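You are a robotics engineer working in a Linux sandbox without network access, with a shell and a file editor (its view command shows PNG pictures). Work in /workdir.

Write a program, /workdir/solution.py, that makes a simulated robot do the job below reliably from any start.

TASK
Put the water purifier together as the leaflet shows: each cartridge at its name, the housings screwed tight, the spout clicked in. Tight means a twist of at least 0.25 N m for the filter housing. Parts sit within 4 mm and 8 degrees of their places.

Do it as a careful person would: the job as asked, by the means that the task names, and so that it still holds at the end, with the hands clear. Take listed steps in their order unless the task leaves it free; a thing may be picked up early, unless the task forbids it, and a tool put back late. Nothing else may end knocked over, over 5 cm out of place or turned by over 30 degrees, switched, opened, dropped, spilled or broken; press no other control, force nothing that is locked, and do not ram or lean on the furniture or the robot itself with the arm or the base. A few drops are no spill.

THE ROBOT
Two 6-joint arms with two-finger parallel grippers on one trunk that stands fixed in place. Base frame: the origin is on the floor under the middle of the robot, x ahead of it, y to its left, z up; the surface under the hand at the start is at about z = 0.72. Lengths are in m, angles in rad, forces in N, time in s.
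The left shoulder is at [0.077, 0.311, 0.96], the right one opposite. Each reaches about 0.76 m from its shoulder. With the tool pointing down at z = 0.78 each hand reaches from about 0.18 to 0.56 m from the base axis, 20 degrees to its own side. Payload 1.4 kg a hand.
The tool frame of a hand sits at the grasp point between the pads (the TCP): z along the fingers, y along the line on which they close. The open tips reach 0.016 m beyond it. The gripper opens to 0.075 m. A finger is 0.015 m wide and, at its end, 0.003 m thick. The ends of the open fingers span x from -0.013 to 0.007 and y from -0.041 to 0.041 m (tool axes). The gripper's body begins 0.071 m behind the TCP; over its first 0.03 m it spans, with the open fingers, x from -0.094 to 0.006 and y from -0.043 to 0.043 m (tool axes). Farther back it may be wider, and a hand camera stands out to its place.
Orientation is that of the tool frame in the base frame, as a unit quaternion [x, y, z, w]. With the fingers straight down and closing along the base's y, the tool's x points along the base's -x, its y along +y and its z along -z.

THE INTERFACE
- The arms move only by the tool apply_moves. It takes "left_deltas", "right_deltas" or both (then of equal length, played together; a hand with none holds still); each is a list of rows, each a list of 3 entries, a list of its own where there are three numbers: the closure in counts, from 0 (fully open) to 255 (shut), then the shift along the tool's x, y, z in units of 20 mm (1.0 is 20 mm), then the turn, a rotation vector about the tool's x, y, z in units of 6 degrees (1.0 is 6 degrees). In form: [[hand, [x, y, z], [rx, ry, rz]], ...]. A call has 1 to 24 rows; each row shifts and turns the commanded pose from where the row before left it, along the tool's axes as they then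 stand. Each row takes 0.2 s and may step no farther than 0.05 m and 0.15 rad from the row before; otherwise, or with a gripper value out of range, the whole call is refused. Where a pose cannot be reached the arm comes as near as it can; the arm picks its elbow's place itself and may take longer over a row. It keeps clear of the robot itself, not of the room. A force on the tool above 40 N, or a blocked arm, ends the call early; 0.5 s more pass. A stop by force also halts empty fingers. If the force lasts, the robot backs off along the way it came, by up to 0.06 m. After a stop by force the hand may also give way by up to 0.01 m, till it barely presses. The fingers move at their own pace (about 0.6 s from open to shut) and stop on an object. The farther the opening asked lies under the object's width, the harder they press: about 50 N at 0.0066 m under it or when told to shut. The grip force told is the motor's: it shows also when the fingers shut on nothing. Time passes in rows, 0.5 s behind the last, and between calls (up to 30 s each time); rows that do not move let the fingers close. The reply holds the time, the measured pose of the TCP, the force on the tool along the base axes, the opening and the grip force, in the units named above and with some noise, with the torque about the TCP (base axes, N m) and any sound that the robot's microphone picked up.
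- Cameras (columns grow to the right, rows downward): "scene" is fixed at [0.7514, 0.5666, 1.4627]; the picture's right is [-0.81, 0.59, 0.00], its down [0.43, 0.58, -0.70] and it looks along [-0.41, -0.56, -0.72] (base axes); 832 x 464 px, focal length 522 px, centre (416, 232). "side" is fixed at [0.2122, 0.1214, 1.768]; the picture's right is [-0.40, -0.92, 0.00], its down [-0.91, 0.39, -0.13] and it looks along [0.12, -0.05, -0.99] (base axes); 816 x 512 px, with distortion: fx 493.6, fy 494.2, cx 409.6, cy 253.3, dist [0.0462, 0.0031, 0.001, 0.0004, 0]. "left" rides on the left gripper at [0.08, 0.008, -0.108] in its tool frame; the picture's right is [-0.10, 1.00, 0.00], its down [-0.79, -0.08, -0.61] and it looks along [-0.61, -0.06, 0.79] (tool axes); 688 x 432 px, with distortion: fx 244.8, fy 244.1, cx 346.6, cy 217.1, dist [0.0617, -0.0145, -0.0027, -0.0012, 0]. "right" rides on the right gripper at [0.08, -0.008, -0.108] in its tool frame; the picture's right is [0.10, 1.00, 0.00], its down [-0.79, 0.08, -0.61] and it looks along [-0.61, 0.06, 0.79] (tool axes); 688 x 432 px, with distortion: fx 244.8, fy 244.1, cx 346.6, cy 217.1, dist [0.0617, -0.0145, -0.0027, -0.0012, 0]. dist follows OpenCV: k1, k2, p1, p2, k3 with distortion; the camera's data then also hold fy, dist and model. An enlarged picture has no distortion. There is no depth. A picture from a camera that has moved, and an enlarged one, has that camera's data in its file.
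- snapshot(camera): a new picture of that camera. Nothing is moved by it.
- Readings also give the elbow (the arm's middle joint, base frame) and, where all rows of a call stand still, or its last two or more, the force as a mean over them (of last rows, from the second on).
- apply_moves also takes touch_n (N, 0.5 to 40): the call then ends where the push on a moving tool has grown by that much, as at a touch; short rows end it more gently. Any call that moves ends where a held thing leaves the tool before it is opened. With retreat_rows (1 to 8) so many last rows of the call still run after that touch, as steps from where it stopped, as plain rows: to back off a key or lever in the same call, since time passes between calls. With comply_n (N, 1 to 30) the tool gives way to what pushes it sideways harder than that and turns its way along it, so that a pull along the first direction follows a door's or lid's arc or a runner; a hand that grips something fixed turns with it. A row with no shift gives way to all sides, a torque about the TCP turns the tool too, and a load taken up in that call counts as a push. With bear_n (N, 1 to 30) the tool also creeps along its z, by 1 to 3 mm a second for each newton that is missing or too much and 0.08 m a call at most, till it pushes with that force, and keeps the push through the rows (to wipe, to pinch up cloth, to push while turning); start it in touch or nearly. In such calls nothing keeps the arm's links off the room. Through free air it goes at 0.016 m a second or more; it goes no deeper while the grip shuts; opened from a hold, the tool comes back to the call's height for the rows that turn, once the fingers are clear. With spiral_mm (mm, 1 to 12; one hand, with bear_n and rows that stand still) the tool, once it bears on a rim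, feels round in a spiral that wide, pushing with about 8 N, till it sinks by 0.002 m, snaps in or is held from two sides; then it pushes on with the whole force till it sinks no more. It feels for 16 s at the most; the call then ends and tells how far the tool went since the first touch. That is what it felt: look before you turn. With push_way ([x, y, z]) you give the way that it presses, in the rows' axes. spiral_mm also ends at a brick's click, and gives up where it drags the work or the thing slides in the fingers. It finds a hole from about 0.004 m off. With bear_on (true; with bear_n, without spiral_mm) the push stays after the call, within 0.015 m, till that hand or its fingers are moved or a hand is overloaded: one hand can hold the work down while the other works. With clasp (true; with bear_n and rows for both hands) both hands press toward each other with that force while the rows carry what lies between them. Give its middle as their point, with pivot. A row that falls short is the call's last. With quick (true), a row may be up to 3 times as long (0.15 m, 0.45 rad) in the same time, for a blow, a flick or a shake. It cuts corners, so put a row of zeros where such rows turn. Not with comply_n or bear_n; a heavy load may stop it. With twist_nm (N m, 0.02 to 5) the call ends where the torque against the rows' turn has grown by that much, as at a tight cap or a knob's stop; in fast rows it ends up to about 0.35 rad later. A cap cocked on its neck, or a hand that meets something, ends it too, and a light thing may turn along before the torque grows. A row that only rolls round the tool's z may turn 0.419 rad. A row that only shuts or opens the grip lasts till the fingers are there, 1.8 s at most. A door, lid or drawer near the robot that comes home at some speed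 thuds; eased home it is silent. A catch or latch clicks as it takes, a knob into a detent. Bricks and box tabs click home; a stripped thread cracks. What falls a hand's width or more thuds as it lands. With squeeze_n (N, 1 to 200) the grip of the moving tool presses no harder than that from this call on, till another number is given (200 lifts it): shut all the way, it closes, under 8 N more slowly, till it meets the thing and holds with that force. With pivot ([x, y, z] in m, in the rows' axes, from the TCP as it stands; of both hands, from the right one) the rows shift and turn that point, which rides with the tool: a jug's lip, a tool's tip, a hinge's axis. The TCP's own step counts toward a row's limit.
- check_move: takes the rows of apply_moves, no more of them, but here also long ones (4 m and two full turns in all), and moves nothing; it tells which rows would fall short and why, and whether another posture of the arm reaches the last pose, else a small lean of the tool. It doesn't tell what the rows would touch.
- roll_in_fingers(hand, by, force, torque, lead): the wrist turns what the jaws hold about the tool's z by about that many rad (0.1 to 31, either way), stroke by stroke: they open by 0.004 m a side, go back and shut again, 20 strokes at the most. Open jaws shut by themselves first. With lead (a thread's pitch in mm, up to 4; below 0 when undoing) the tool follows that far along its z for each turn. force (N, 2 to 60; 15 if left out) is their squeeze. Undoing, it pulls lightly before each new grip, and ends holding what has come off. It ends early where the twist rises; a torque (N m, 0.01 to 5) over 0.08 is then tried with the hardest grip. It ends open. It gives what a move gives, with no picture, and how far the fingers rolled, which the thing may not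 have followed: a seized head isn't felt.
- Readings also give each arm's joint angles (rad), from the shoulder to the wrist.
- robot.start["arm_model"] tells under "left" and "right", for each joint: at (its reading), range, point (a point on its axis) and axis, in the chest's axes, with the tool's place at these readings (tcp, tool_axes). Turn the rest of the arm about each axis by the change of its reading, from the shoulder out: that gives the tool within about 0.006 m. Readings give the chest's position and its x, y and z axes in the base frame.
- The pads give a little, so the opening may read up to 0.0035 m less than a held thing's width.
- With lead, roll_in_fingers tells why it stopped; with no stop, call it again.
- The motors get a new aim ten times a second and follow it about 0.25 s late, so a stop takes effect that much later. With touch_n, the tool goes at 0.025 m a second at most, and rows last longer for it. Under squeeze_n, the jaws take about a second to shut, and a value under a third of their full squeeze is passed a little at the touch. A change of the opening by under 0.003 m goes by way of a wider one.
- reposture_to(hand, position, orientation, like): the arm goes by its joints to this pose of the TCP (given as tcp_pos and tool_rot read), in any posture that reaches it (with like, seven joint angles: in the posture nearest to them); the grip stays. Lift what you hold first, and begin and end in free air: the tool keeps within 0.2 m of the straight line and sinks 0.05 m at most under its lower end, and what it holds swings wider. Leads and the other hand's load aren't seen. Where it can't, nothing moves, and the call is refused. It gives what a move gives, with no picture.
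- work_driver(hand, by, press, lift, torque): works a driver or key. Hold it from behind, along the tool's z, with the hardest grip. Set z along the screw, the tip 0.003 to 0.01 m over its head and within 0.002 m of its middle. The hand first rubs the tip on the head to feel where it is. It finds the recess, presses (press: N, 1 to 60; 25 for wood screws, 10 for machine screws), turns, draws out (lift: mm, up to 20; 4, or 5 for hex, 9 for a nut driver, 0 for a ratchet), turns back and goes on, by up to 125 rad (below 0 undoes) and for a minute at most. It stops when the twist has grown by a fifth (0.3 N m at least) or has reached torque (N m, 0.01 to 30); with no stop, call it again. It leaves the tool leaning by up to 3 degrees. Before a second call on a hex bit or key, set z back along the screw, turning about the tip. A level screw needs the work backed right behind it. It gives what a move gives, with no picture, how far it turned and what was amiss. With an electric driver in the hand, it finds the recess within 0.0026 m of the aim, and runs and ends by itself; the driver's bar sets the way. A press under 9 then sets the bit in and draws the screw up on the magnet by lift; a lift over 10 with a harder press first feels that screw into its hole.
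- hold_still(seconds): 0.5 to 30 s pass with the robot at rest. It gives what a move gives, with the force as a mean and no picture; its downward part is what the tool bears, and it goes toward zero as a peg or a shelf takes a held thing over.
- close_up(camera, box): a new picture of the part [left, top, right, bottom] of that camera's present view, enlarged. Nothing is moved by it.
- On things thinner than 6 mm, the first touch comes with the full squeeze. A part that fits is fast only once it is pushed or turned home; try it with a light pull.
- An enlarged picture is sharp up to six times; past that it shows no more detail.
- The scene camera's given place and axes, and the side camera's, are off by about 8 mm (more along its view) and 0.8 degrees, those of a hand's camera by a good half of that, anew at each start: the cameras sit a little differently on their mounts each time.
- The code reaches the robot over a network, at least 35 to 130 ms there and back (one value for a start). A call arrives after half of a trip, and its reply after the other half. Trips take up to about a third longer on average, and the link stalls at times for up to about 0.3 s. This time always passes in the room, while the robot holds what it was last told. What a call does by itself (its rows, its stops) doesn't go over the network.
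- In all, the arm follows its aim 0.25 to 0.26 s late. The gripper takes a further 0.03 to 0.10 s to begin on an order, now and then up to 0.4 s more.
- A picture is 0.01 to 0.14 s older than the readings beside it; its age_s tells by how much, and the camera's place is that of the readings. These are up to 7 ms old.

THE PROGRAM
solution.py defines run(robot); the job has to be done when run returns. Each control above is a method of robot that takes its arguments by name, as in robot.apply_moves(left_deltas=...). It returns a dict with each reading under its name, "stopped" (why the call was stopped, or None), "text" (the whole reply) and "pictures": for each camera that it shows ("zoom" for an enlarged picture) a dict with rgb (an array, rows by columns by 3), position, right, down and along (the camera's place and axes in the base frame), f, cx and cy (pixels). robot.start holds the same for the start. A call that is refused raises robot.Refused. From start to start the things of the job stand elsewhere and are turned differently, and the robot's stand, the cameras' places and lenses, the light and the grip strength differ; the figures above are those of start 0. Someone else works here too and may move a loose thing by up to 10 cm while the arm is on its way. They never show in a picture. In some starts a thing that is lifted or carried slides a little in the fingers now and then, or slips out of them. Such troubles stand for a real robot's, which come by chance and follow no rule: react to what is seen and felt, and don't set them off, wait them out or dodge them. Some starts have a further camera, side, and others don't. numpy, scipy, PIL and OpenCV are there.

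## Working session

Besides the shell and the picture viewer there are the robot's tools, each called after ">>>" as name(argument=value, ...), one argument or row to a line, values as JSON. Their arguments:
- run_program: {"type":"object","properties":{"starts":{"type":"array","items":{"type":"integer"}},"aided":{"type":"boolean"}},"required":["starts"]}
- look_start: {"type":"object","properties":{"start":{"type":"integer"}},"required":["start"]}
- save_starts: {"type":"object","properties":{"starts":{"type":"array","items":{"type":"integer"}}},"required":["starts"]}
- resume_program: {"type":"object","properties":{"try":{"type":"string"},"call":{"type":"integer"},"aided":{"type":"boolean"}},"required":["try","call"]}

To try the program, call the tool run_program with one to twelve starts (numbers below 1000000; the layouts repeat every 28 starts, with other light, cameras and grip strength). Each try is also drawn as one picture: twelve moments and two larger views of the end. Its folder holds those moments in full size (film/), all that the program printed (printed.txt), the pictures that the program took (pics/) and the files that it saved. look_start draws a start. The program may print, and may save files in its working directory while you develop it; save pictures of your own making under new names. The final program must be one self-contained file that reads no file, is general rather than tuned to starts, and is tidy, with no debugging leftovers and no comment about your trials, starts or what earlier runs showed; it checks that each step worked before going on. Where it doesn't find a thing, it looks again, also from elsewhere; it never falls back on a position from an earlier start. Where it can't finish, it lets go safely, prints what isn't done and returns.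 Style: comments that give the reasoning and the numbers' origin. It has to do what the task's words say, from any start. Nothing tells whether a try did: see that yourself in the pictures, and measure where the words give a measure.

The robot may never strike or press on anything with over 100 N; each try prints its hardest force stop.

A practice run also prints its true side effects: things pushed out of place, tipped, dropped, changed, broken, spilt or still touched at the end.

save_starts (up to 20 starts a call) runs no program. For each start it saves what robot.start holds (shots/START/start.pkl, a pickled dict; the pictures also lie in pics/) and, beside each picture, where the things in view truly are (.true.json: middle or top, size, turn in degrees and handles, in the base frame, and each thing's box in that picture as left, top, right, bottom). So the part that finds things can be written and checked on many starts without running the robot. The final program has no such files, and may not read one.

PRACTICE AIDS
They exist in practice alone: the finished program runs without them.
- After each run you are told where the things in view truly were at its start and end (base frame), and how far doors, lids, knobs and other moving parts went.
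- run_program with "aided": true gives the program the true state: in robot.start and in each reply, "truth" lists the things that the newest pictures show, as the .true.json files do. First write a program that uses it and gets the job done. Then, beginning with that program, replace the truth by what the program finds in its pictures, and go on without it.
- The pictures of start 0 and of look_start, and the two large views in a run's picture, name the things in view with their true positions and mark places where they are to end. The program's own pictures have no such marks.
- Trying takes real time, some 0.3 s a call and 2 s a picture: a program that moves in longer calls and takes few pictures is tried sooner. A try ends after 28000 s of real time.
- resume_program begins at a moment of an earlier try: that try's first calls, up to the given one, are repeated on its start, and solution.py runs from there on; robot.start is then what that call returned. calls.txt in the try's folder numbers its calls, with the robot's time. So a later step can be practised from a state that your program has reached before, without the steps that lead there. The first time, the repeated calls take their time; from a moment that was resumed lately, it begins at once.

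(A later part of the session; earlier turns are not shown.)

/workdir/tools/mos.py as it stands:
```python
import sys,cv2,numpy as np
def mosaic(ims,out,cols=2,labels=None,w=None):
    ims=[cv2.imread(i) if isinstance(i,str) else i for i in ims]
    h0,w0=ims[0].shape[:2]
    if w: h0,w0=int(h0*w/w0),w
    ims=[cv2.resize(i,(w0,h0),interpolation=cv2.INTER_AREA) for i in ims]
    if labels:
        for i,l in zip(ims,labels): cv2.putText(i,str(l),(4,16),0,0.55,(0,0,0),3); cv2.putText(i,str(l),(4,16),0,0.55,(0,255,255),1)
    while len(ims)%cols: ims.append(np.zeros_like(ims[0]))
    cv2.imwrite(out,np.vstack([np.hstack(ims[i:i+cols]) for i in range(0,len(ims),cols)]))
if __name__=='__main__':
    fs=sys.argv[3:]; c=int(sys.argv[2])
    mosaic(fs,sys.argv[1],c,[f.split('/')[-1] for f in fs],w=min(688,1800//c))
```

```bash
cd /workdir; cat src/84_survey.py src/86_plan.py
```

```text
# ---------------------------------------------------------------- surveying the table

TOUR = np.array([(50, 0.33, -45), (0, 0.22, 0), (-5, 0.4, -65), (-40, 0.27, 0), (-35, 0.42, 70)])
LOOKOUTS = list(itertools.product(range(-60, 61, 15), (0.2, 0.27, 0.34, 0.41), range(-80, 81, 20)))


class Survey(Hands):
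    """Finds the base and the parts by looking from above with both hands."""

    def tour(self):
        """Pictures from six lookouts of each hand; every tour takes somewhat different ones."""
        stops = list(TOUR + np.array([8, -0.015, 12]) * (0, 1, -1)[self.tours % 3])
        views = []
        # The hands go opposite ways round, so that they never meet in the middle.
        for pair in zip(stops + [PARKED], stops[::-1] + [PARKED]):
            aims = {}
            for arm, stop in zip(self.arms, pair):
                # At the outset a hand may be low, with nothing known of what stands near it.
                path = [] if self.tours or views else [arm.q - [0, 0.17, 0, -0.1, 0, 0]]
                arm.ask_opening(FULL_OPENING)
                aims[arm] = arm.lead(path + [backward(arm.side, lookout(arm.side, *stop))], 0.04)
            self.link.play({arm: own + own[-1:] * 2 for arm, own in aims.items()})
            views += [self.picture(arm) for arm in self.arms]
        self.tours += 1
        return views

    def peer(self, points, earlier=()):
        """An enlarged picture of some points, from the lookout that is nearest and most unlike the earlier views."""
        middle = points.mean(0)
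        sights = [unit(middle - self.chart.camera(view)[:3, 3]) for view in earlier]
        choices = []
        for arm in self.arms:
            lens, tools = self.lenses[arm], np.array([lookout(arm.side, *stop) for stop in LOOKOUTS])
            cameras = tools @ self.chart.on_hand(lens)
            local = carry(inverse(cameras), points)
            # The fingers fill the lower half of the picture.
            outside = np.maximum(abs(lens.pixels(local) / lens.size - [0.5, 0.26]) - [0.33, 0.2], 0).sum(2).mean(1)
            sight = middle - cameras[:, :3, 3]
            unlike = np.min([np.full(len(tools), 0.7)] + [np.linalg.norm(unit(sight) - old, axis=1) for old in sights], 0)
            costs = np.linalg.norm(sight, axis=1) - 0.3 * unlike + 3 * outside
            costs[leeway(self.chart.joints(arm.side, tools)) < 0.1] = np.inf
            choices.append((costs.min(), arm, tools[costs.argmin()]))
        _, arm, tool = min(choices, key=lambda choice: choice[0])
        self.make_room(arm)
        self.travel(arm, tool)
        return self.picture(arm, widened(points, 0.03))

    def find_fingers(self, views):
        """The fingers show where each camera sits on its hand; in the mean of a tour only they are sharp."""
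        for arm in self.arms:
            own = [view for view in views if view.arm is arm]
            mean, shape = copy.copy(own[0]), Fingers(own[0].opening)
            mean.rgb = np.uint8(np.exp(sum(LOG[view.rgb] for view in own) / len(own)) - 11.5)
            sighting = mean.fit(shape, mean.slide(shape, inverse(mean.mount), 0.012, (), 14)[0], spread_of(0.005, 0.008))
            if sighting is None:
                raise Trouble("a hand camera does not show its fingers")
            self.chart.fingers[arm.side] = (own[0], sighting)
            for view in own:
                view.hide_hand(sighting.pose, 0.0015)

    def find_base(self, views):
        """Look for the base where it was, and else everywhere. Returns whether it was seen."""
        fitted = [part for part in self.parts if part.seat is not None]
        seen = self.base.mark and sum(self.observe(view, self.base) for view in views) > len(views) // 4
        if not seen:
            found = [(view, search_base(view, self.chart.camera(view), fitted)) for view in views]
            found = [(view, sighting, self.chart.camera(view) @ sighting.pose) for view, sighting in found if sighting]
            if not found:
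                return False
            # A view of one end alone can get the base the wrong way round; the fullest one decides.
            best = max(found, key=lambda one: one[1].count)[2]
            self.base.mark = resting(BASE, best, 1)
            for view, sighting, at in found:
                if at[:3, 0] @ best[:3, 0] > 0.9 and length((at - best)[:3, 3]) < 0.12:
                    self.chart.add(view, self.base.mark, sighting)
        self.chart.solve(3)
        return True

    def plainest(self, views, part, at, most):
        """The views that show a part at this pose largest, with a weight and the screens of each."""
        found = []
        for view in views:
            local = inverse(self.chart.camera(view)) @ at
            points = carry(local, part.shape.balls()[:, :3])
            found.append((view.shows(view.pixels(points)).mean() ** 2 * view.f / max(points[:, 2].mean(), 0.05), view, local))
        found.sort(key=lambda one: -one[0])
        return [(weight, view, self.screens(view, part, local)) for weight, view, local in found[:most] if weight > 300]

    def agreement(self, shown, part, at):
        """How well the part's outline meets edges in these views, from -1 to 1."""
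        scores = [weight * view.slide(part.shape, inverse(self.chart.camera(view)) @ at, 0.012, screens)[1]
                  for weight, view, screens in shown]
        return sum(scores) / (sum(weight for weight, *_ in shown) + 200)

    def vacant(self, part, at):
        balls = moved_balls(at, part.shape.balls())
        blocks = self.fixtures + [one for other, where in self.known(part) for one in other.shape.blocks(where)]
        return gaps(balls[:, :3], balls[:, 3], blocks).min() > -0.012

    def examine(self, views, part, poses):
        """Of these poses, the one that the views bear out best: the share of its outline that was
        found, a landmark for it, and the sightings."""
        shown = self.plainest(views, part, poses[0], 5)
        # A fit finds few of the chrome arch's edges, so the rough agreement tells the spout's heading better.
        tried, most = [], 1 if part is self.spout else 4
        unlike = 0.1 if part.shape is RING else 0.5
        for at in sorted(poses, key=lambda at: -self.agreement(shown[:5 - most // 2], part, at) - stands(at)):
            if len(tried) < most and all(length(difference(at, mark.pose)[:3]) > unlike for _, mark, _ in tried):
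                mark = resting(part.shape, at, 0.006)
                fits = [(weight, view, self.sight_mark(view, part, mark)) for weight, view, _ in shown]
                share = sum(weight * fit.support for weight, _, fit in fits if fit) / (sum(one[0] for one in shown) + 1)
                tried.append((share, mark, [(view, fit) for _, view, fit in fits if fit]))
        note("examine", part.name, [(one[0], len(one[2]), round(math.degrees(math.acos(min(1, one[1].pose[2, 2])))), round(math.degrees(heading(one[1].pose[:3, 0])))) for one in tried], len(shown), carry(poses[0], part.shape.middle), poses[0][:3, 2])
        # Most parts stand, so it takes clear evidence to believe that one has tipped over.
        return max(tried, key=lambda one: one[0] + 0.08 * stands(one[1].pose))

    def confirm(self, views, part, places):
        """Check a place by its edges, with closer looks while there is doubt."""
        at, close = places[0][1], []
        poses = part.rivals(at)
        poses += [other for _, other in places[1:4] if length((other - at)[:3, 3]) < 0.1 and abs(other[2, 2] - at[2, 2]) > 0.5]
        while True:
            share, mark, fits = self.examine(views + close, part, poses)
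            # From afar other things pass for the chrome spout, and a standing plug for a tipped one.
            tricky = part is self.spout or part.shape is PLUG and not stands(mark.pose)
            enough = len(close) == 2 or len(fits) > 2 - len(close) and (close or not tricky)
            if enough and share > (0.75, part.shape.plain - 0.1, 0.5)[len(close)]:
                part.mark = mark
                for view, fit in fits:
                    self.chart.add(view, mark, fit)
                return
            if len(close) == 2 or close and not any(view in close for view, _ in fits) and share < 0.3:
                return
            points = np.vstack([corners(part.shape, rival) for rival in part.rivals(mark.pose)[::4]])
            close.append(self.peer(points, close + [view for view, _ in fits[:2]]))

    def locate(self, views, votes, alike):
        """Find parts of one kind: colour says where they may be, edges confirm it."""
        kind = alike[0]
        places = [(score, at) for score, at in votes.candidates(kind.shape, kind.colour, kind.stances(24), 40)
                  if score > 0.25 and self.vacant(kind, at)]
        places = [(score + self.agreement(self.plainest(views, kind, at, 3), kind, at), at)
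                  for score, at in places if score > 0.6 * places[0][0]]
        places.sort(key=lambda place: -place[0])
        for _ in range(len(alike) + 3):
            part = next((part for part in alike if not part.mark), None)
            places = [place for place in places if part and place[0] > 0.6 and self.vacant(part, place[1])]
            if not places:
                break
            note("candidate", part.name, [place[0] for place in places[:4]])
            self.confirm(views, part, places)
            places = places[1:]
        self.chart.solve(2)

    def missing(self):
        return [part for part in self.parts if self.where(part) is None]

    def take_stock(self, views):
        """Find the leaflet, the parts that are missing and the bare table in these views."""
        # Each kind that is found improves the calibration for the fainter ones after it.
        for colours in (("red", "green", "black", "blue"), ("yellow", "white", "chrome")):
            votes = Votes(views, [self.chart.camera(view) for view in views])
            facing = [upright(0, 0, TABLE, yaw) for yaw in np.radians(np.arange(-120, -59, 3))]
            [(score, at)] = votes.candidates(LEAFLET, "ink", facing, 1)
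            note("leaflet", score, at[:3, 3], heading(at[:3, 0]))
            self.fixtures = LEAFLET.blocks(at) if score > 0.5 else self.fixtures
            for colour in colours:
                alike = [part for part in self.missing() if part.colour == colour]
                if alike:
                    self.locate(views, votes, alike)
        self.bare = votes.bare_table()

    def survey(self):
        """Find the base and all that lies about; with something missing, look again from elsewhere."""
        views = []
        for attempt in range(3):
            for arm in self.arms:
                if self.tours:
                    self.park(arm)
            fresh = self.tour()
            views += fresh
            if not self.chart.fingers:
                self.find_fingers(fresh)
            if not attempt:
                for part in self.parts:
                    part.mark = None
            if self.find_base(fresh):
                self.take_stock(views)
                if not self.missing():
                    break
        for view in views:
            view.forget()
        if not self.base.mark:
            raise Trouble("the base is not to be seen")


# ---------------------------------------------------------------- planning

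# One carry: the part is taken with the tool at take (in the part's frame), counts from then on as
# turned, is held by its grip's hold of that number, and goes to the pose place with the tool at put.
Carry = collections.namedtuple("Carry", "cost part arm take turned hold place put to_goal")
END_OVER_END = pose(about_x(math.pi), Z * 0.1)
LIFT, SET_DOWN_COST = 0.04, 1.2


class Planner(Survey):
    """Chooses arm and hold, and a place to set a part down where one hold cannot do it all."""

    # How far (m) the fingers may brush what is next to a part.
    brush = 0.0

    def around(self, arm, part, at):
        """The obstacles of a hand that holds the part at this pose. What the part stands in or on
        is no wider than the part, so it is not in the fingers' way."""
        return [(frame, sizes) for frame, sizes in self.obstacles(arm, part, parked=True)
                if sizes[0] or length((frame - at)[:2, 3]) > 0.008]

    def strain(self, arm, part, at, tools, shifts=(0,), spare=0.008):
        """For a stack of tool poses at a part, the cost of going through these shifts of them with
        the fingers this much wider than the part."""
        on_tool, blocks = hand_balls(part.grip.width + spare), self.around(arm, part, at)
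        costs = np.zeros(len(tools))
        for by in shifts:
            alive = np.flatnonzero(np.isfinite(costs))
            if len(alive):
                q = self.chart.joints(arm.side, shifted(tools, by)[alive])
                costs[alive] = np.maximum(costs[alive], ease(q, self.clearance(arm, q, on_tool, blocks) + self.brush))
        return costs

    def approaches(self, arm, part, at, tools):
        """The open hand comes and goes along its fingers or upright: the cost and the shift of the better way."""
        ways = np.array([-tools[:, :3, 2], np.tile(Z, (len(tools), 1))]) * part.grip.stand_off
        costs = np.array([self.strain(arm, part, at, tools, (way, way / 2)) for way in ways])
        return costs.min(0), ways[(costs[1] < costs[0] - 0.1).astype(int), np.arange(len(tools))]

    def table(self, part, at, spins, shifts, spare=0.008):
        """For each arm, hold and spin of the part about its axis: the cost of holding it there and
        after these shifts, and the cost of getting there. Also the tool poses."""
        tools = at @ spins @ part.grip.holds[:, None]
        holding, coming = np.full((2, 2, *tools.shape[:2]), np.inf)
        for k, arm in enumerate(self.arms):
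            alive = (leeway(backward(arm.side, tools)) > 0) & (tools[..., 2, 2] < 0.1) & (abs(tools[..., 2, 1]) < 0.7)
            holding[k, alive] = self.strain(arm, part, at, tools[alive], shifts, spare)
            alive = np.isfinite(holding[k])
            coming[k, alive] = self.approaches(arm, part, at, tools[alive])[0]
        return holding, coming, tools

    def options(self, part, at, rise=LIFT):
        """For each arm and hold, the cost and the tool pose of the best way to have the part at this
        pose and to take it straight up by rise."""
        *costs, tools = self.table(part, at, SPINS[:1] if part is self.spout else SPINS, (0, Z * rise, Z * rise / 2))
        # Fingers that close on a slant roll a lying part away.
        costs = np.maximum(*costs) + 3 * tools[..., 2, 1] ** 2
        return costs.min(2) + part.grip.costs, tools[np.arange(len(tools)), costs.argmin(2)]

    def spots(self, room, count):
        """Places on the table that are flat and free within this radius, spread over the work space."""
        grid = Grid(0.004)
        free = self.bare.copy()
        for x, y, radius in self.vacated:
            free = np.maximum(free, radius - np.hypot(grid.x - x, grid.y - y))
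        flat = (free > room) & (grid.x > 0.22) & (grid.x < 0.6) & (abs(grid.y) < 0.45)
        if not flat.any():
            return []
        points = np.column_stack([grid.x[flat], grid.y[flat], np.full(flat.sum(), TABLE + 0.01)])
        blocks = self.fixtures + TRUNK + [one for part, at in self.known() if not part.holder
                                          for one in part.shape.blocks(at)]
        gap = gaps(points, np.zeros(len(points)), blocks, 0.1) - room
        merit = np.minimum(free[flat] - room, 0.02) + 0.3 * gap - 0.06 * np.hypot(points[:, 0] - 0.33, points[:, 1])
        merit[gap < 0.005] = -np.inf
        chosen = []
        while len(chosen) < count and merit.max() > -np.inf:
            chosen.append(points[merit.argmax()] * [1, 1, 0])
            merit[np.hypot(*(points - chosen[-1])[:, :2].T) < 0.06] = -np.inf
        return chosen

    def rests(self, part, lying):
        """Poses in which the part could be set down, each with its options."""
        if part is self.spout or lying and len(part.tilts) == 1:
            return []
        if lying:
            poses = [shifted(part.shape.stance(math.radians(part.tilts[1]), yaw, TABLE), spot)
                     for spot in self.spots(max(0.6 * part.shape.reach, 0.025), 4) for yaw in np.arange(8) * math.pi / 4]
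        else:
            poses = [upright(x, y, TABLE) for x, y, _ in self.spots(part.shape.radius + 0.008, 12)]
        return [(at, *self.options(part, at)) for at in poses]

    def starts(self, part):
        """The ways to take a part: its frame's turn, and for each arm and hold the cost and the tool's pose."""
        if part.holder:
            costs = np.full((2, len(part.grip.holds)), np.inf)
            costs[self.arms.index(part.holder), part.hold] = 0
            return [(np.eye(4), costs, np.array([part.grip.holds] * 2))]
        found = []
        for turned in (np.eye(4), END_OVER_END)[:1 + (part in self.cartridges)]:
            costs, tools = self.options(part, part.mark.pose @ turned)
            found.append((turned, costs, inverse(part.mark.pose) @ tools))
        return found

    def easiest(self, parts, goals, rise):
        kind = parts[0]
        starts = [(part, *start) for part in parts for start in self.starts(part) if np.isfinite(start[1]).any()]
        # An end is a pose, for each arm and hold the cost from there on and the tool's pose, and whether it is a goal.
        final = []
        for extra, goal in goals:
            costs, tools = self.options(kind, goal, rise)
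            final.append((goal, costs + kind.grip.fitting_costs + extra, tools, True))
        best, rests, ends = None, [], final
        for lying, good in ((None, 2.4), (False, 7), (True, 0)):
            if lying is not None:
                rests += self.rests(kind, lying) if starts else []
                for _ in range(3):
                    onward = np.min([costs for _, costs, _, _ in ends], 0) if goals else None
                    ends = final + [(at, costs + SET_DOWN_COST + ((costs + onward).min() if goals else 0), tools, False)
                                    for at, costs, tools in rests]
            for (part, turned, taking, takes), (place, putting, puts, to_goal) in itertools.product(starts, ends):
                total = taking + putting
                arm, hold = np.unravel_index(total.argmin(), total.shape)
                if total[arm, hold] < (best.cost if best else np.inf):
                    best = Carry(total[arm, hold], part, self.arms[arm], takes[arm, hold], turned, hold,
                                 place, puts[arm, hold], to_goal)
            if best and best.cost < good:
                break
        return best

    def plan(self, parts, goals=(), rise=LIFT):
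        """The first carry of the easiest way to get one of these like parts to one of the goals, which
        are pairs of an extra cost and a pose; with no goals, to any place of rest."""
        for self.brush in (0, 0.004, 0.008):
            best = self.easiest(parts, goals, rise)
            if best:
                note("PLAN", best.part.name, best.cost, best.arm.name, math.degrees(best.part.grip.leans[best.hold]),
                     best.to_goal, best.place[:3, 3], best.place[2, 2], self.brush)
                return best
        raise Trouble(f"no hand can take the {parts[0].name} to its place")
```

```bash
cd /workdir; cat src/87_carry.py src/88_fit.py
```

```text
# ---------------------------------------------------------------- carrying

def about_place(at, radius, *heights):
    """Points around the axis of a pose."""
    return carry(at, np.vstack([circle(radius, height, 1)[0] for height in heights]))


class Porter(Planner):
    """Picks parts up, brings them to their places and sets them down."""

    def come_near(self, arm, part, tool, spare=0.016):
        """Bring the open hand to its stand-off from a tool pose at the part; returns the shift."""
        at = self.where(part)
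        way = self.approaches(arm, part, at, tool[None])[1][0]
        if self.strain(arm, part, at, tool[None], (0, way / 2), spare + 0.004)[0] == np.inf:
            spare = 0.009
        self.make_room(arm)
        self.travel(arm, shifted(tool, way), part.grip.width + spare)
        return way

    def close_in(self, arm, tool, way):
        self.glide(arm, shifted(tool, unit(way) * 0.012))
        self.glide(arm, tool, 0.004)
        self.settle(arm, tool, np.zeros(3), unit(way), 0.001)

    def grips(self, arm, part):
        """The pads give, so the opening reads up to 0.0035 m less than the width."""
        return abs(arm.opening - part.grip.width + 0.001) < 0.0035

    def close_on(self, arm, part, squeeze):
        arm.set_opening(0, squeeze)
        note("gripped", part.name, arm.opening, arm.reading("finger_force"))
        if not self.grips(arm, part):
            arm.set_opening(part.grip.width + 0.016)
            raise Trouble(f"the fingers missed the {part.name}")

    def inspect(self, arm, part):
        """Look at a loose part from close by. Returns whether it lies as was thought."""
        before = part.mark.pose
        rivals, axis = part.rivals(before), 1 if part is self.spout else 2
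        view = self.picture(arm, np.vstack([corners(part.shape, at, 0.03) for at in [before] + rivals[::4]]))
        rivals = [at for at in rivals if at[:3, axis] @ before[:3, axis] < 0.95]
        if rivals:
            share, mark, _ = self.examine([view], part, rivals)
            if share > max(part.shape.plain - 0.1, self.examine([view], part, [before])[0] + 0.08):
                part.mark = mark
        seen = self.observe(view, part)
        view.forget()
        if not seen:
            raise Trouble(f"the {part.name} is not where it was")
        self.chart.solve()
        return length(self.offset(part, before)) < 0.012 and length((part.mark.pose - before)[:3, axis]) < 0.2

    def offset(self, part, place):
        return (self.where(part) - place)[:3, 3]

    def lift(self, arm, part, least=0.0):
        """Take the held part straight up, off whatever it stands in or over."""
        at = self.where(part)
        tops = [where[2, 3] + other.shape.height for other, where in self.known(part, self.base)
                if length(self.offset(part, where)[:2]) < 0.015]
        rise = max(least, max(tops + [TABLE + BASE.peg_top]) + 0.01 - at[2, 3] if stands(at) else 0)
        if rise > 0:
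            self.glide(arm, shifted(self.tool(arm), Z * rise))

    def pick(self, plan):
        """Grasp a part as planned and lift it, unless a close look shows that it lies otherwise."""
        arm, part = plan.arm, plan.part
        way = self.come_near(arm, part, part.mark.pose @ plan.take)
        if not self.inspect(arm, part):
            return
        at = part.mark.pose
        self.close_in(arm, at @ plan.take, way)
        self.close_on(arm, part, part.grip.squeeze)
        in_hand = inverse(self.tool(arm)) @ at @ plan.turned
        # The pads have pushed the part to the middle, and turned all but the thin ring square to them.
        pinch = Z * carry(part.grip.holds[plan.hold], part.grip.pad)[2]
        square = np.eye(3) if part.shape is RING else swing(in_hand[:3, 2], unit(in_hand[:3, 2] * [1, 0, 1]))
        part.in_hand = pose(square @ in_hand[:3, :3], carry(in_hand, pinch) * [1, 0, 1]) @ pose(at=-pinch)
        part.holder, part.hold, part.origin, part.mark = arm, plan.hold, at, None
        if part is self.spout:
            part.shape = SPOUT_FOOT
        elif stands(at) and part.shape is not RING:
            self.vacated.append((*at[:2, 3], part.shape.radius + 0.012))
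        self.lift(arm, part, LIFT)

    def let_go(self, arm, part, at):
        """Open the hand and take it away from a part that rests at this pose."""
        arm.set_opening(part.grip.width + 0.011)
        if part is self.spout:
            part.shape = STORED_SPOUT if at is part.origin else SPOUT
        part.holder, part.mark = None, resting(part.shape, at, 0.003)
        self.back_off(arm, part)

    def back_off(self, arm, part):
        tool = self.tool(arm)
        self.glide(arm, shifted(tool, self.approaches(arm, part, self.where(part), tool[None])[1][0]), 0.01)

    def set_down(self, arm, part, place, put):
        self.make_room(arm)
        self.travel(arm, shifted(put, Z * LIFT))
        self.look(arm, corners(part.shape, self.where(part), 0.02), [part])
        self.glide(arm, self.over(part, place, 0.016), 0.008)
        # A board may lie under it: the soft joints make up for its 0.008 m.
        self.glide(arm, self.over(part, place, -0.003), 0.003)
        note("set down", part.name, (self.where(part) - place)[:3, 3] * 1e3, np.array(arm.reading("wrist_force")))
        arm.relax()
        self.let_go(arm, part, self.where(part))

    def base_stayed(self, arm, part):
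        """Check on the held part and on the base; if the base has been moved, find it again."""
        before, views = self.base.mark.pose, [self.picture(arm)]
        self.observe_held(views[0], part)
        while not self.find_base(views[-1:]):
            if len(views) == 3:
                raise Trouble("the base is not where it was")
            views.append(self.peer(about_place(before, 0.2, 0), views))
        for view in views:
            view.forget()
        step = difference(self.base.mark.pose, before)
        return len(views) == 1 and length(step[3:]) < 0.015 and length(step[:3]) < 0.1

    def fetch(self, parts, seats, rise):
        """Get one of these like parts into a hand, by rise over one of the seats, which are pairs of
        an extra cost and a pose on the base. Returns the arm and the part."""
        for _ in range(14):
            held = [part for part in parts if part.holder]
            goals = [(extra, self.base.mark.pose @ seat) for extra, seat in seats]
            plan = self.plan(held or parts, goals, rise)
            if not held:
                self.pick(plan)
            if plan.part.holder and not plan.to_goal:
                self.set_down(plan.arm, plan.part, plan.place, plan.put)
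            elif plan.part.holder:
                self.make_room(plan.arm)
                self.travel(plan.arm, shifted(plan.put, Z * rise))
                if self.base_stayed(plan.arm, plan.part):
                    return plan.arm, plan.part
        raise Trouble(f"the {parts[0].name} does not get to its place")


# ---------------------------------------------------------------- fitting the parts

# Heights of the fitted parts' feet over the table, from fits to pictures. A housing comes to rest
# on the start of its thread and goes down 7 mm in three turns.
RING_SEAT, CARTRIDGE_SEAT, PLUG_SEAT, SPOUT_SEAT = 0.03, 0.031, 0.1195, 0.032
THREAD_START, HOUSING_SEAT = 0.042, 0.035


def at_height(seat, height):
    return pose(seat[:3, :3], [*seat[:2, 3], height])


class Fitter(Porter):
    """Puts parts on and into the base. Seats and entries are poses on the thing that takes the part."""

    def align(self, arm, part, anchor, entry, height, tolerance, top):
        """Hold the part this high over an entry of the anchor. Each picture shows both, up to top
        over the part's foot, so the arm's own errors drop out."""
        for _ in range(5):
            place = self.where(anchor) @ entry
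            self.settle(arm, self.over(part, place, height), part.in_hand[:3, 3], Z, 0.7 * tolerance)
            seen = self.look(arm, about_place(place, 0.034, -0.005, height + top), [part, anchor])
            if len(seen) < 2:
                seen = self.look(arm, None, [part, anchor])
            off = self.offset(part, self.where(anchor) @ entry)
            note("ALIGN", part.name, off * 1e3, np.degrees(self.where(part)[:2, 2]), len(seen))
            if len(seen) < 2:
                raise Trouble(f"the {(anchor if part in seen else part).name} is not where it should be")
            if length(off[:2]) < tolerance and abs(off[2] - height) < 0.0022:
                return
        if length(off[:2]) > 2 * tolerance + 0.0005:
            raise Trouble(f"the {part.name} does not come to rest over its place")

    def push(self, arm, part, place, depth, **options):
        """Aim the held part this far below a pose; returns how deep it got. The joints are soft
        (0.35 N a mm), so a part that meets a rim is pressed with a few newtons only."""
        self.glide(arm, self.over(part, place, -depth), 0.003, **options)
        note("PUSH", part.name, depth, self.offset(part, place) * 1e3, np.array(arm.reading("wrist_force")))
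        return -self.offset(part, place)[2]

    def insert(self, arm, part, anchor, entry, depth, tolerance, top):
        """Push the held part home, depth below the entry. The camera is least sure of how far away
        the part is, so after it has met the rim twice, try a little nearer and farther."""
        for aside in (0, 0, 0.0012, -0.0012, 0.0024, -0.0024):
            towards = unit(self.tool(arm)[:3, 0] * [1, 1, 0])
            aim = shifted(entry, aside * towards @ self.where(anchor)[:3, :3])
            self.align(arm, part, anchor, aim, 0.003, tolerance, top)
            place = self.where(anchor) @ aim
            if self.push(arm, part, place, 0.008) > 0.004:
                for force in (None, -4 * Z):
                    if self.push(arm, part, place, depth + 0.001, force=force) > depth - 0.0025:
                        return
            self.glide(arm, self.over(part, place, 0.004), 0.004)
        raise Trouble(f"the {part.name} does not go in")

    def find_at(self, part, seat, arm=None):
        """Look for a part at a seat: with this arm where it is, then from above. Its mark tells what was found."""
        views, part.mark = [], None
        while not part.mark and len(views) < 3:
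            points = corners(part.shape, self.base.mark.pose @ seat, 0.015)
            views.append(self.picture(arm, points) if arm and not views else self.peer(points, views))
            if self.observe(views[-1], self.base):
                self.chart.solve()
            place = self.base.mark.pose @ seat
            share, mark, fits = self.examine(views, part, part.rivals(place) if part.shape is RING else [place])
            if share > part.shape.plain - 0.1 * len(views):
                part.mark = mark
                for view, fit in fits:
                    self.chart.add(view, mark, fit)
                self.chart.solve()
        for view in views:
            view.forget()

    def release(self, arm, part, seat):
        self.let_go(arm, part, self.base.mark.pose @ seat)
        self.find_at(part, seat, arm)

    def sits(self, part, seat):
        """The task allows 4 mm and 8 degrees. A plug has up to 2.8 mm of play, with its cartridge's."""
        off = inverse(self.base.mark.pose @ seat) @ part.mark.pose
        note("SITS", part.name, off[:3, 3] * 1e3, np.degrees(off[:2, 2]))
        return length(off[:2, 3]) < (0.0035 if part.shape is PLUG else 0.0025) and abs(off[2, 3]) < 0.0025 and off[2, 2] > 0.9976

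    def put_ring(self, rings, seat):
        """The ring has 0.6 mm of play and wedges when pushed, so it is let fall from just over the rim."""
        rim = at_height(seat, BASE.neck_top)
        arm, part = self.fetch(rings, [(0, shifted(rim, Z * 0.002))], 0.025)
        self.align(arm, part, self.base, rim, 0.003, 0.0003, 0.012)
        self.release(arm, part, seat)

    def put_cartridge(self, cartridges, seat):
        arm, part = self.fetch(cartridges, [(0, seat)], 0.04)
        self.insert(arm, part, self.base, at_height(seat, BASE.peg_top), BASE.peg_top - CARTRIDGE_SEAT, 0.0006, 0.04)
        arm.relax()
        self.release(arm, part, seat)

    def put_plug(self, plugs, seat):
        """The plug is aimed at the cartridge's own top, which has 1.4 mm of play on the base."""
        arm, part = self.fetch(plugs, [(0, seat)], 0.03)
        host = min(self.cartridges, key=lambda one: length((one.seat - seat)[:2, 3]))
        host.mark = resting(host.shape, self.where(host), 0.002, 0.0003)
        try:
            top = host.shape.height
            self.insert(arm, part, host, pose(at=Z * top), CARTRIDGE_SEAT + top - PLUG_SEAT, 0.0004, 0.03)
            host.seat = inverse(self.base.mark.pose) @ host.mark.pose
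        finally:
            host.mark = None
        arm.relax()
        self.release(arm, part, seat)

    def put_housing(self, housings, seat):
        """First over the plug, where there is 5 mm of play, then exactly over the neck."""
        rim, above = at_height(seat, BASE.neck_top), PLUG_SEAT + PLUG.height + 0.011
        arm, part = self.fetch(housings, [(0, at_height(seat, 0.04))], above - 0.04)
        self.align(arm, part, self.base, rim, above - BASE.neck_top, 0.0015, 0.14)
        for height in (0.07, 0.012):
            if self.push(arm, part, self.base.mark.pose @ rim, -height) < -height - 0.008:
                raise Trouble("the housing does not go over its cartridge")
        self.align(arm, part, self.base, rim, 0.004, 0.0008, 0.14)
        self.push(arm, part, self.base.mark.pose @ rim, 0.01)
        arm.relax()
        self.release(arm, part, seat)

    def put_spout(self, spouts, seat):
        """It swivels in its socket, so it may go in turned if the hand cannot hold it square."""
        seats = [(abs(yaw), seat @ pose(about_z(yaw))) for yaw in np.radians(np.arange(-180, 180, 15))]
        arm, part = self.fetch(spouts, seats, 0.04)
        self.link.heard = ""
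        self.insert(arm, part, self.base, at_height(seat, BASE.socket_top), BASE.socket_top - SPOUT_SEAT, 0.0005, 0.1)
        place = self.base.mark.pose @ seat
        # With no snap heard, push harder, and then try it with a light pull.
        for force in (4, 10):
            if "snap" not in self.link.heard:
                self.push(arm, part, place, 0.001, force=-force * Z)
        if "snap" not in self.link.heard and self.push(arm, part, place, -0.009) < -0.004:
            raise Trouble("the spout does not click in")
        arm.relax()
        self.release(arm, part, seat @ pose(about_z(self.yaw_on_base(part))))

    def yaw_on_base(self, part):
        return heading((inverse(self.base.mark.pose) @ self.where(part))[:3, 0])

    def install(self, parts, seat, put):
        """Have one of these like parts put at the seat, and see it there."""
        lost = [part for part in self.missing() if part in parts]
        if lost:
            # It may have slipped into its place, where a survey does not look.
            self.find_at(lost[0], seat)
        for attempt in range(5):
            loose = [part for part in parts if part.mark or part.holder]
            # A part that is in the hand, or amiss at the seat, has to be dealt with first.
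            first = [part for part in loose if part.holder or length(self.offset(part, self.base.mark.pose @ seat)[:2]) < 0.04][:1]
            if first and first[0].mark and self.sits(first[0], seat):
                first[0].seat, first[0].mark = seat @ pose(about_z(self.yaw_on_base(first[0]))), None
                return
            if not first and (attempt or not loose):
                raise Trouble(f"the {parts[0].name} is not to be seen")
            if attempt < 4:
                put(first or loose, seat)
        raise Trouble(f"the {parts[0].name} does not sit right")
```

```bash
cd /workdir; cat src/89_turn.py src/90_job.py; cat tools/nt.sh; cat tools/off.py
```

```text
# ---------------------------------------------------------------- turning fitted parts

STEP = math.radians(10)


class Orbit:
    """The way of a hand round the axis of a fitted part, by one hold; spin 0 is the part's seat."""

    def __init__(self, job, arm, part, hold):
        self.job, self.arm, self.part, self.hold, self.spin = job, arm, part, hold, None
        self.seat = part.seat

    def tool(self, spin):
        return self.job.base.mark.pose @ self.seat @ pose(about_z(spin)) @ self.hold

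    def enter(self, spin):
        """Bring the open hand round the part."""
        job, self.spin = self.job, spin
        way = job.come_near(self.arm, self.part, self.tool(spin), 0.013)
        before = job.base.mark.pose
        if not job.look(self.arm, None, [job.base]) or length(job.offset(job.base, before)) > 0.012:
            raise Trouble("the base is not where it was")
        job.close_in(self.arm, self.tool(spin), way)

    def go(self, spin, pace, **options):
        spins = np.linspace(self.spin, spin, 2 + int(abs(spin - self.spin) / STEP))[1:]
        try:
            self.job.glide(self.arm, self.tool(spins), pace, **options)
        finally:
            self.spin = spin + difference(self.job.tool(self.arm), self.tool(spin))[2]

    def open(self):
        self.arm.relax()
        self.arm.set_opening(self.part.grip.width + 0.013)


class Turner(Fitter):
    """Screws the housings down and swivels the spout."""

    def longest_stroke(self, part):
        """The orbit that needs the fewest strokes with the least strain: its highest and lowest spin,
        and the spin at which the hand comes and goes."""
        for self.brush in (0, 0.004):
            holding, coming, _ = self.table(part, self.where(part), SPINS, (0,), 0.013)
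            choices = []
            for arm, hold, spin in zip(*np.nonzero(np.isfinite(coming))):
                costs = np.roll(holding[arm, hold], -spin)
                ahead, behind = (np.append(side < 2, False).argmin() for side in (costs[1:], costs[:0:-1]))
                strain = np.append(costs[:ahead + 1], costs[len(costs) - behind:]).mean() + part.grip.costs[hold]
                choices.append((12 / (ahead + behind + 0.01) + strain + abs(part.grip.leans[hold]) + 0.1 * coming[arm, hold, spin],
                                arm, hold, STEP * (spin + np.array([ahead, -behind, 0]))))
            if choices and min(choices)[0] < 12:
                cost, arm, hold, spins = min(choices)
                note("ORBIT", self.arms[arm].name, math.degrees(part.grip.leans[hold]), part.grip.costs[hold], np.degrees(spins), cost)
                return Orbit(self, self.arms[arm], part, part.grip.holds[hold]), *spins
        raise Trouble("no hand can turn the housing")

    def twist(self, arm):
        return arm.reading("torque")[2]

    def stroke(self, orbit, end, pace):
        """Turn clockwise, bearing down lightly, to the end or until it gets stiff. Returns whether it did.

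        A squeeze of 30 N lets the pads slip at about 0.55 N m, before the base spins on the table.
        """
        self.close_on(orbit.arm, orbit.part, 30)
        stiff = False
        try:
            for spin in np.linspace(orbit.spin, end, 2 + int((orbit.spin - end) / (80 * pace)))[1:]:
                orbit.go(spin, pace, force=-3 * Z, rest=1, twist_nm=0.3)
                note("turn", math.degrees(orbit.spin), np.array(orbit.arm.reading("torque")), np.array(orbit.arm.reading("wrist_force")), orbit.arm.opening)
                stiff = self.twist(orbit.arm) > 0.35
                if stiff:
                    break
        except Stopped:
            stiff = True
        orbit.open()
        return stiff

    def is_tight(self, orbit):
        """Whether the housing stands 0.38 N m, half as much again as is asked. The joints' friction
        shows in the torque, so the same turn is first made with open fingers."""
        orbit.go(orbit.spin - 0.08, 0.006)
        idle, start = self.twist(orbit.arm), orbit.spin
        self.close_on(orbit.arm, orbit.part, 45)
        for angle in (0.04, 0.06, 0.08, 0.1, 0.12, 0.14):
            orbit.go(start - angle, 0.006)
            tight = self.twist(orbit.arm) - idle > 0.38
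            note("TIGHT?", angle, math.degrees(orbit.spin - start), idle, np.array(orbit.arm.reading("torque")), orbit.arm.opening)
            if tight:
                break
        orbit.open()
        return tight

    def tighten(self, seat):
        part = min(self.housings, key=lambda one: np.inf if one.seat is None else length((one.seat - seat)[:2, 3]))
        orbit, start, end, door = self.longest_stroke(part)
        orbit.enter(door)
        stiff, most = False, part.turns + 4.2
        while part.turns < most:
            orbit.go(start, 0.02)
            if stiff and self.is_tight(orbit):
                break
            self.look(orbit.arm, None, [self.base])
            # The thread has three turns; a stop comes late, so the last of them goes slowly.
            stiff = self.stroke(orbit, end, 0.02 if part.turns + (start - end) / (2 * math.pi) < 2.8 else 0.01)
            part.turns += max(start - orbit.spin, 3 * STEP) / (2 * math.pi)
            note("STROKE", part.turns * 360, stiff)
        else:
            stiff = False
        orbit.go(door, 0.02)
        self.back_off(orbit.arm, part)
        if not stiff:
            raise Trouble("the housing does not get tight")
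        part.seat = at_height(part.seat, HOUSING_SEAT)
        self.find_at(part, part.seat, orbit.arm)
        down, part.mark = part.mark and self.sits(part, part.seat), None
        if not down:
            raise Trouble("the housing is tight but not down on its seal")

    def swivel(self, seat):
        """Turn the spout until its arch points to the labels, within half of the 8 degrees allowed."""
        part = self.spout
        for _ in range(6):
            yaw = self.yaw_on_base(part)
            note("SPOUT YAW", math.degrees(yaw))
            if abs(yaw) < math.radians(4):
                return
            spins = np.linspace(0, -yaw, 2 + int(abs(yaw) / STEP))
            holding, coming, _ = self.table(part, self.where(part), pose(about_z(spins)), (0,), 0.013)
            costs = np.maximum.accumulate(holding, 2) + coming[..., :1] + coming + 8 * abs(spins + yaw)
            arm, hold, last = np.unravel_index(costs[..., 1:].argmin(), costs[..., 1:].shape)
            if costs[arm, hold, last + 1] == np.inf:
                break
            orbit = Orbit(self, self.arms[arm], part, part.grip.holds[hold])
            note("SWIVEL", orbit.arm.name, hold, np.degrees(spins[last + 1]))
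            orbit.enter(0)
            self.close_on(orbit.arm, part, part.grip.squeeze)
            orbit.go(spins[last + 1], 0.008)
            part.seat = part.seat @ pose(about_z(orbit.spin))
            orbit.open()
            self.back_off(orbit.arm, part)
            self.find_at(part, part.seat, orbit.arm)
            if not part.mark or not self.sits(part, seat):
                raise Trouble("the spout is not in its socket")
            part.seat, part.mark = seat @ pose(about_z(self.yaw_on_base(part))), None
        raise Trouble("the spout cannot be turned to the front")


# ---------------------------------------------------------------- the job

class Job(Turner):
    def steps(self):
        """The leaflet's steps; within each, the neck that is hardest to reach comes first."""
        def reach(neck):
            return min(length(carry(self.base.mark.pose, [*BASE.necks[neck], 0]) - shoulder(side)) for side in SIDE.values())

        necks = sorted(range(3), key=reach, reverse=True) if self.base.mark else range(3)
        steps = []
        for height, put in ((RING_SEAT, self.put_ring), (CARTRIDGE_SEAT, self.put_cartridge),
                            (PLUG_SEAT, self.put_plug), (THREAD_START, self.put_housing)):
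            for neck in necks:
                # The labels read sediment, carbon, mineral, towards the socket.
                parts = {RING_SEAT: self.rings, CARTRIDGE_SEAT: self.cartridges[neck:neck + 1],
                         PLUG_SEAT: self.plugs, THREAD_START: self.housings}[height]
                seat = upright(*BASE.necks[neck], height)
                steps.append((f"fit the {parts[0].name} at neck {neck + 1}", self.install, parts, seat, put))
                if parts is self.housings:
                    steps.append((f"tighten the housing at neck {neck + 1}", self.tighten, seat))
        seat = upright(*BASE.socket, SPOUT_SEAT)
        return steps + [("click the spout in", self.install, [self.spout], seat, self.put_spout),
                        ("turn the spout to the front", self.swivel, seat)]

    def free_hands(self):
        """Set down what the hands still hold, and open them. The spout cannot stand, so it is kept."""
        for arm in self.arms:
            part = self.held_by(arm)
            if part and not self.grips(arm, part):
                part.holder = None
            elif part:
                self.lift(arm, part)
                if part is not self.spout:
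                    plan = self.plan([part])
                    self.set_down(arm, part, plan.place, plan.put)
            if not self.held_by(arm) and arm.closure == 255:
                arm.relax()
                arm.set_opening(arm.opening + 0.013)

    def persist(self, step, *arguments):
        """Do a step; after a mishap, free the hands, take stock and try again."""
        for attempt in range(5):
            try:
                if attempt:
                    self.free_hands()
                    if not self.spout.holder:
                        self.survey()
                return step(*arguments)
            except Trouble as trouble:
                print(f"Mishap: {trouble}.")
                note("TROUBLE", str(trouble))
        raise Trouble("five attempts have failed")

    def put_spout_back(self):
        arm, part = self.spout.holder, self.spout
        if arm:
            self.travel(arm, part.origin @ pose(at=Z * LIFT) @ inverse(part.in_hand))
            self.push(arm, part, part.origin, 0.001)
            self.let_go(arm, part, part.origin)

    def leave(self):
        for step in (self.free_hands, self.put_spout_back, *(functools.partial(self.park, arm) for arm in self.arms)):
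            try:
                step()
            except Trouble as trouble:
                print(f"While clearing away: {trouble}.")

    def work(self):
        to_do = self.steps()
        try:
            self.persist(self.survey)
            to_do = self.steps()
            while to_do:
                note("=====", to_do[0][0], self.link.readings["time_s"])
                self.persist(*to_do[0][1:])
                to_do.pop(0)
        except Trouble as trouble:
            print(f"Giving up: {trouble}.")
        self.leave()
        print("Not done: " + "; ".join(step[0] for step in to_do) + "." if to_do else "The purifier is put together.")


def run(robot):
    Job(Link(robot)).work()
#!/bin/sh
# notes of a run between two call numbers
awk -v a=$2 -v b=$3 '$1+0>=a && $1+0<=b' /workdir/runs/$1/notes.txt | cut -c1-${4:-170}
import sys,glob,pickle,os,numpy as np,cv2,types,importlib.util
sys.path.insert(0,'/workdir/tools')
from mos import mosaic
from truth import things
_src=''.join(open(f).read() for f in sorted(glob.glob('/workdir/src/*.py')))+open('/workdir/tools/harness.py').read()
_f='/workdir/view/sol_%s.py'%os.path.basename(sys.argv[0]).replace('.py','').replace('-','x'); open(_f,'w').write(_src); exec(compile(_src,_f,'exec'),globals())
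def getlog(run): return pickle.load(open(f'/workdir/runs/{run}/log.pkl','rb'))
def state_at(run,n):
    return next(l['res'] for l in getlog(run)[n::-1] if l and 'time_s' in l.get('res',{}))
def offline(run,name):
    r=types.SimpleNamespace(start=None,log=[]); J=restore(f'/workdir/runs/{run}/ck_{name}.pkl',r)
    n=int([l for l in open(f'/workdir/runs/{run}/notes.txt') if 'CHECKPOINT '+name+' ' in l][0].split()[0]); J.link.readings=state_at(run,n); return J
def zooms(run):
    "call number -> picture dict"
    L=getlog(run); E=[l for l in L if l and l['name']=='close_up' and 'res' in l]
    fs=sorted(glob.glob(f'/workdir/runs/{run}/pics/*_zoom.png'),key=lambda f:int(f.split('/')[-1].split('_')[0]))[-len(E):]
    return {e['n']:(e,f) for e,f in zip(E,fs)}
class FakeArm:
    def __init__(s,st,h): s.side=SIDE[h]; s.name=h; s.link=s; s.readings=st
    reading=Arm.reading; q=Arm.q; opening=Arm.opening
def oldview(run,n,J=None,_c={}):
    if run not in _c: _c[run]=zooms(run),getlog(run)
    e,f=_c[run][0][n]; c=dict(e['res']['pictures']['zoom']); c['rgb']=cv2.imread(f)[...,::-1].copy()
    st=next(l['res'] for l in _c[run][1][n::-1] if l and 'time_s' in l.get('res',{}))
    v=View(FakeArm(st,e['args']['camera']),c); v.hide_hand(inverse(J.chart.on_hand(v) if J else v.mount),.0015 if J else .007); return v
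def draw(v,items,sc=1):
    im=cv2.resize(v.rgb[...,::-1].copy(),None,fx=sc,fy=sc,interpolation=cv2.INTER_CUBIC).copy()
    for shape,at,*bl in items:
        own,px,ac,st=v.outline(shape,at,bl[0] if bl else ())
        if len(px)==0: continue
        off,ok=v.find_edges(px,ac,st,2); ok&=abs(off)<1.2
        for p,k in zip((px+.5)*sc-.5,ok): cv2.circle(im,tuple((p*8).round().astype(int).tolist()),8,(0,255,0) if k else (255,0,255),-1,cv2.LINE_AA,3)
    return im
def crop(v,items,at,r,size=400):
    u=v.pixels(at); k=r*v.f/at[2]; sc=int(np.clip(round(size/2/k),1,6)); im=draw(v,items,sc)
    return cv2.resize(cv2.getRectSubPix(im,(int(2*k*sc),)*2,tuple(map(float,(u+.5)*sc))),(size,size),interpolation=cv2.INTER_AREA)
```

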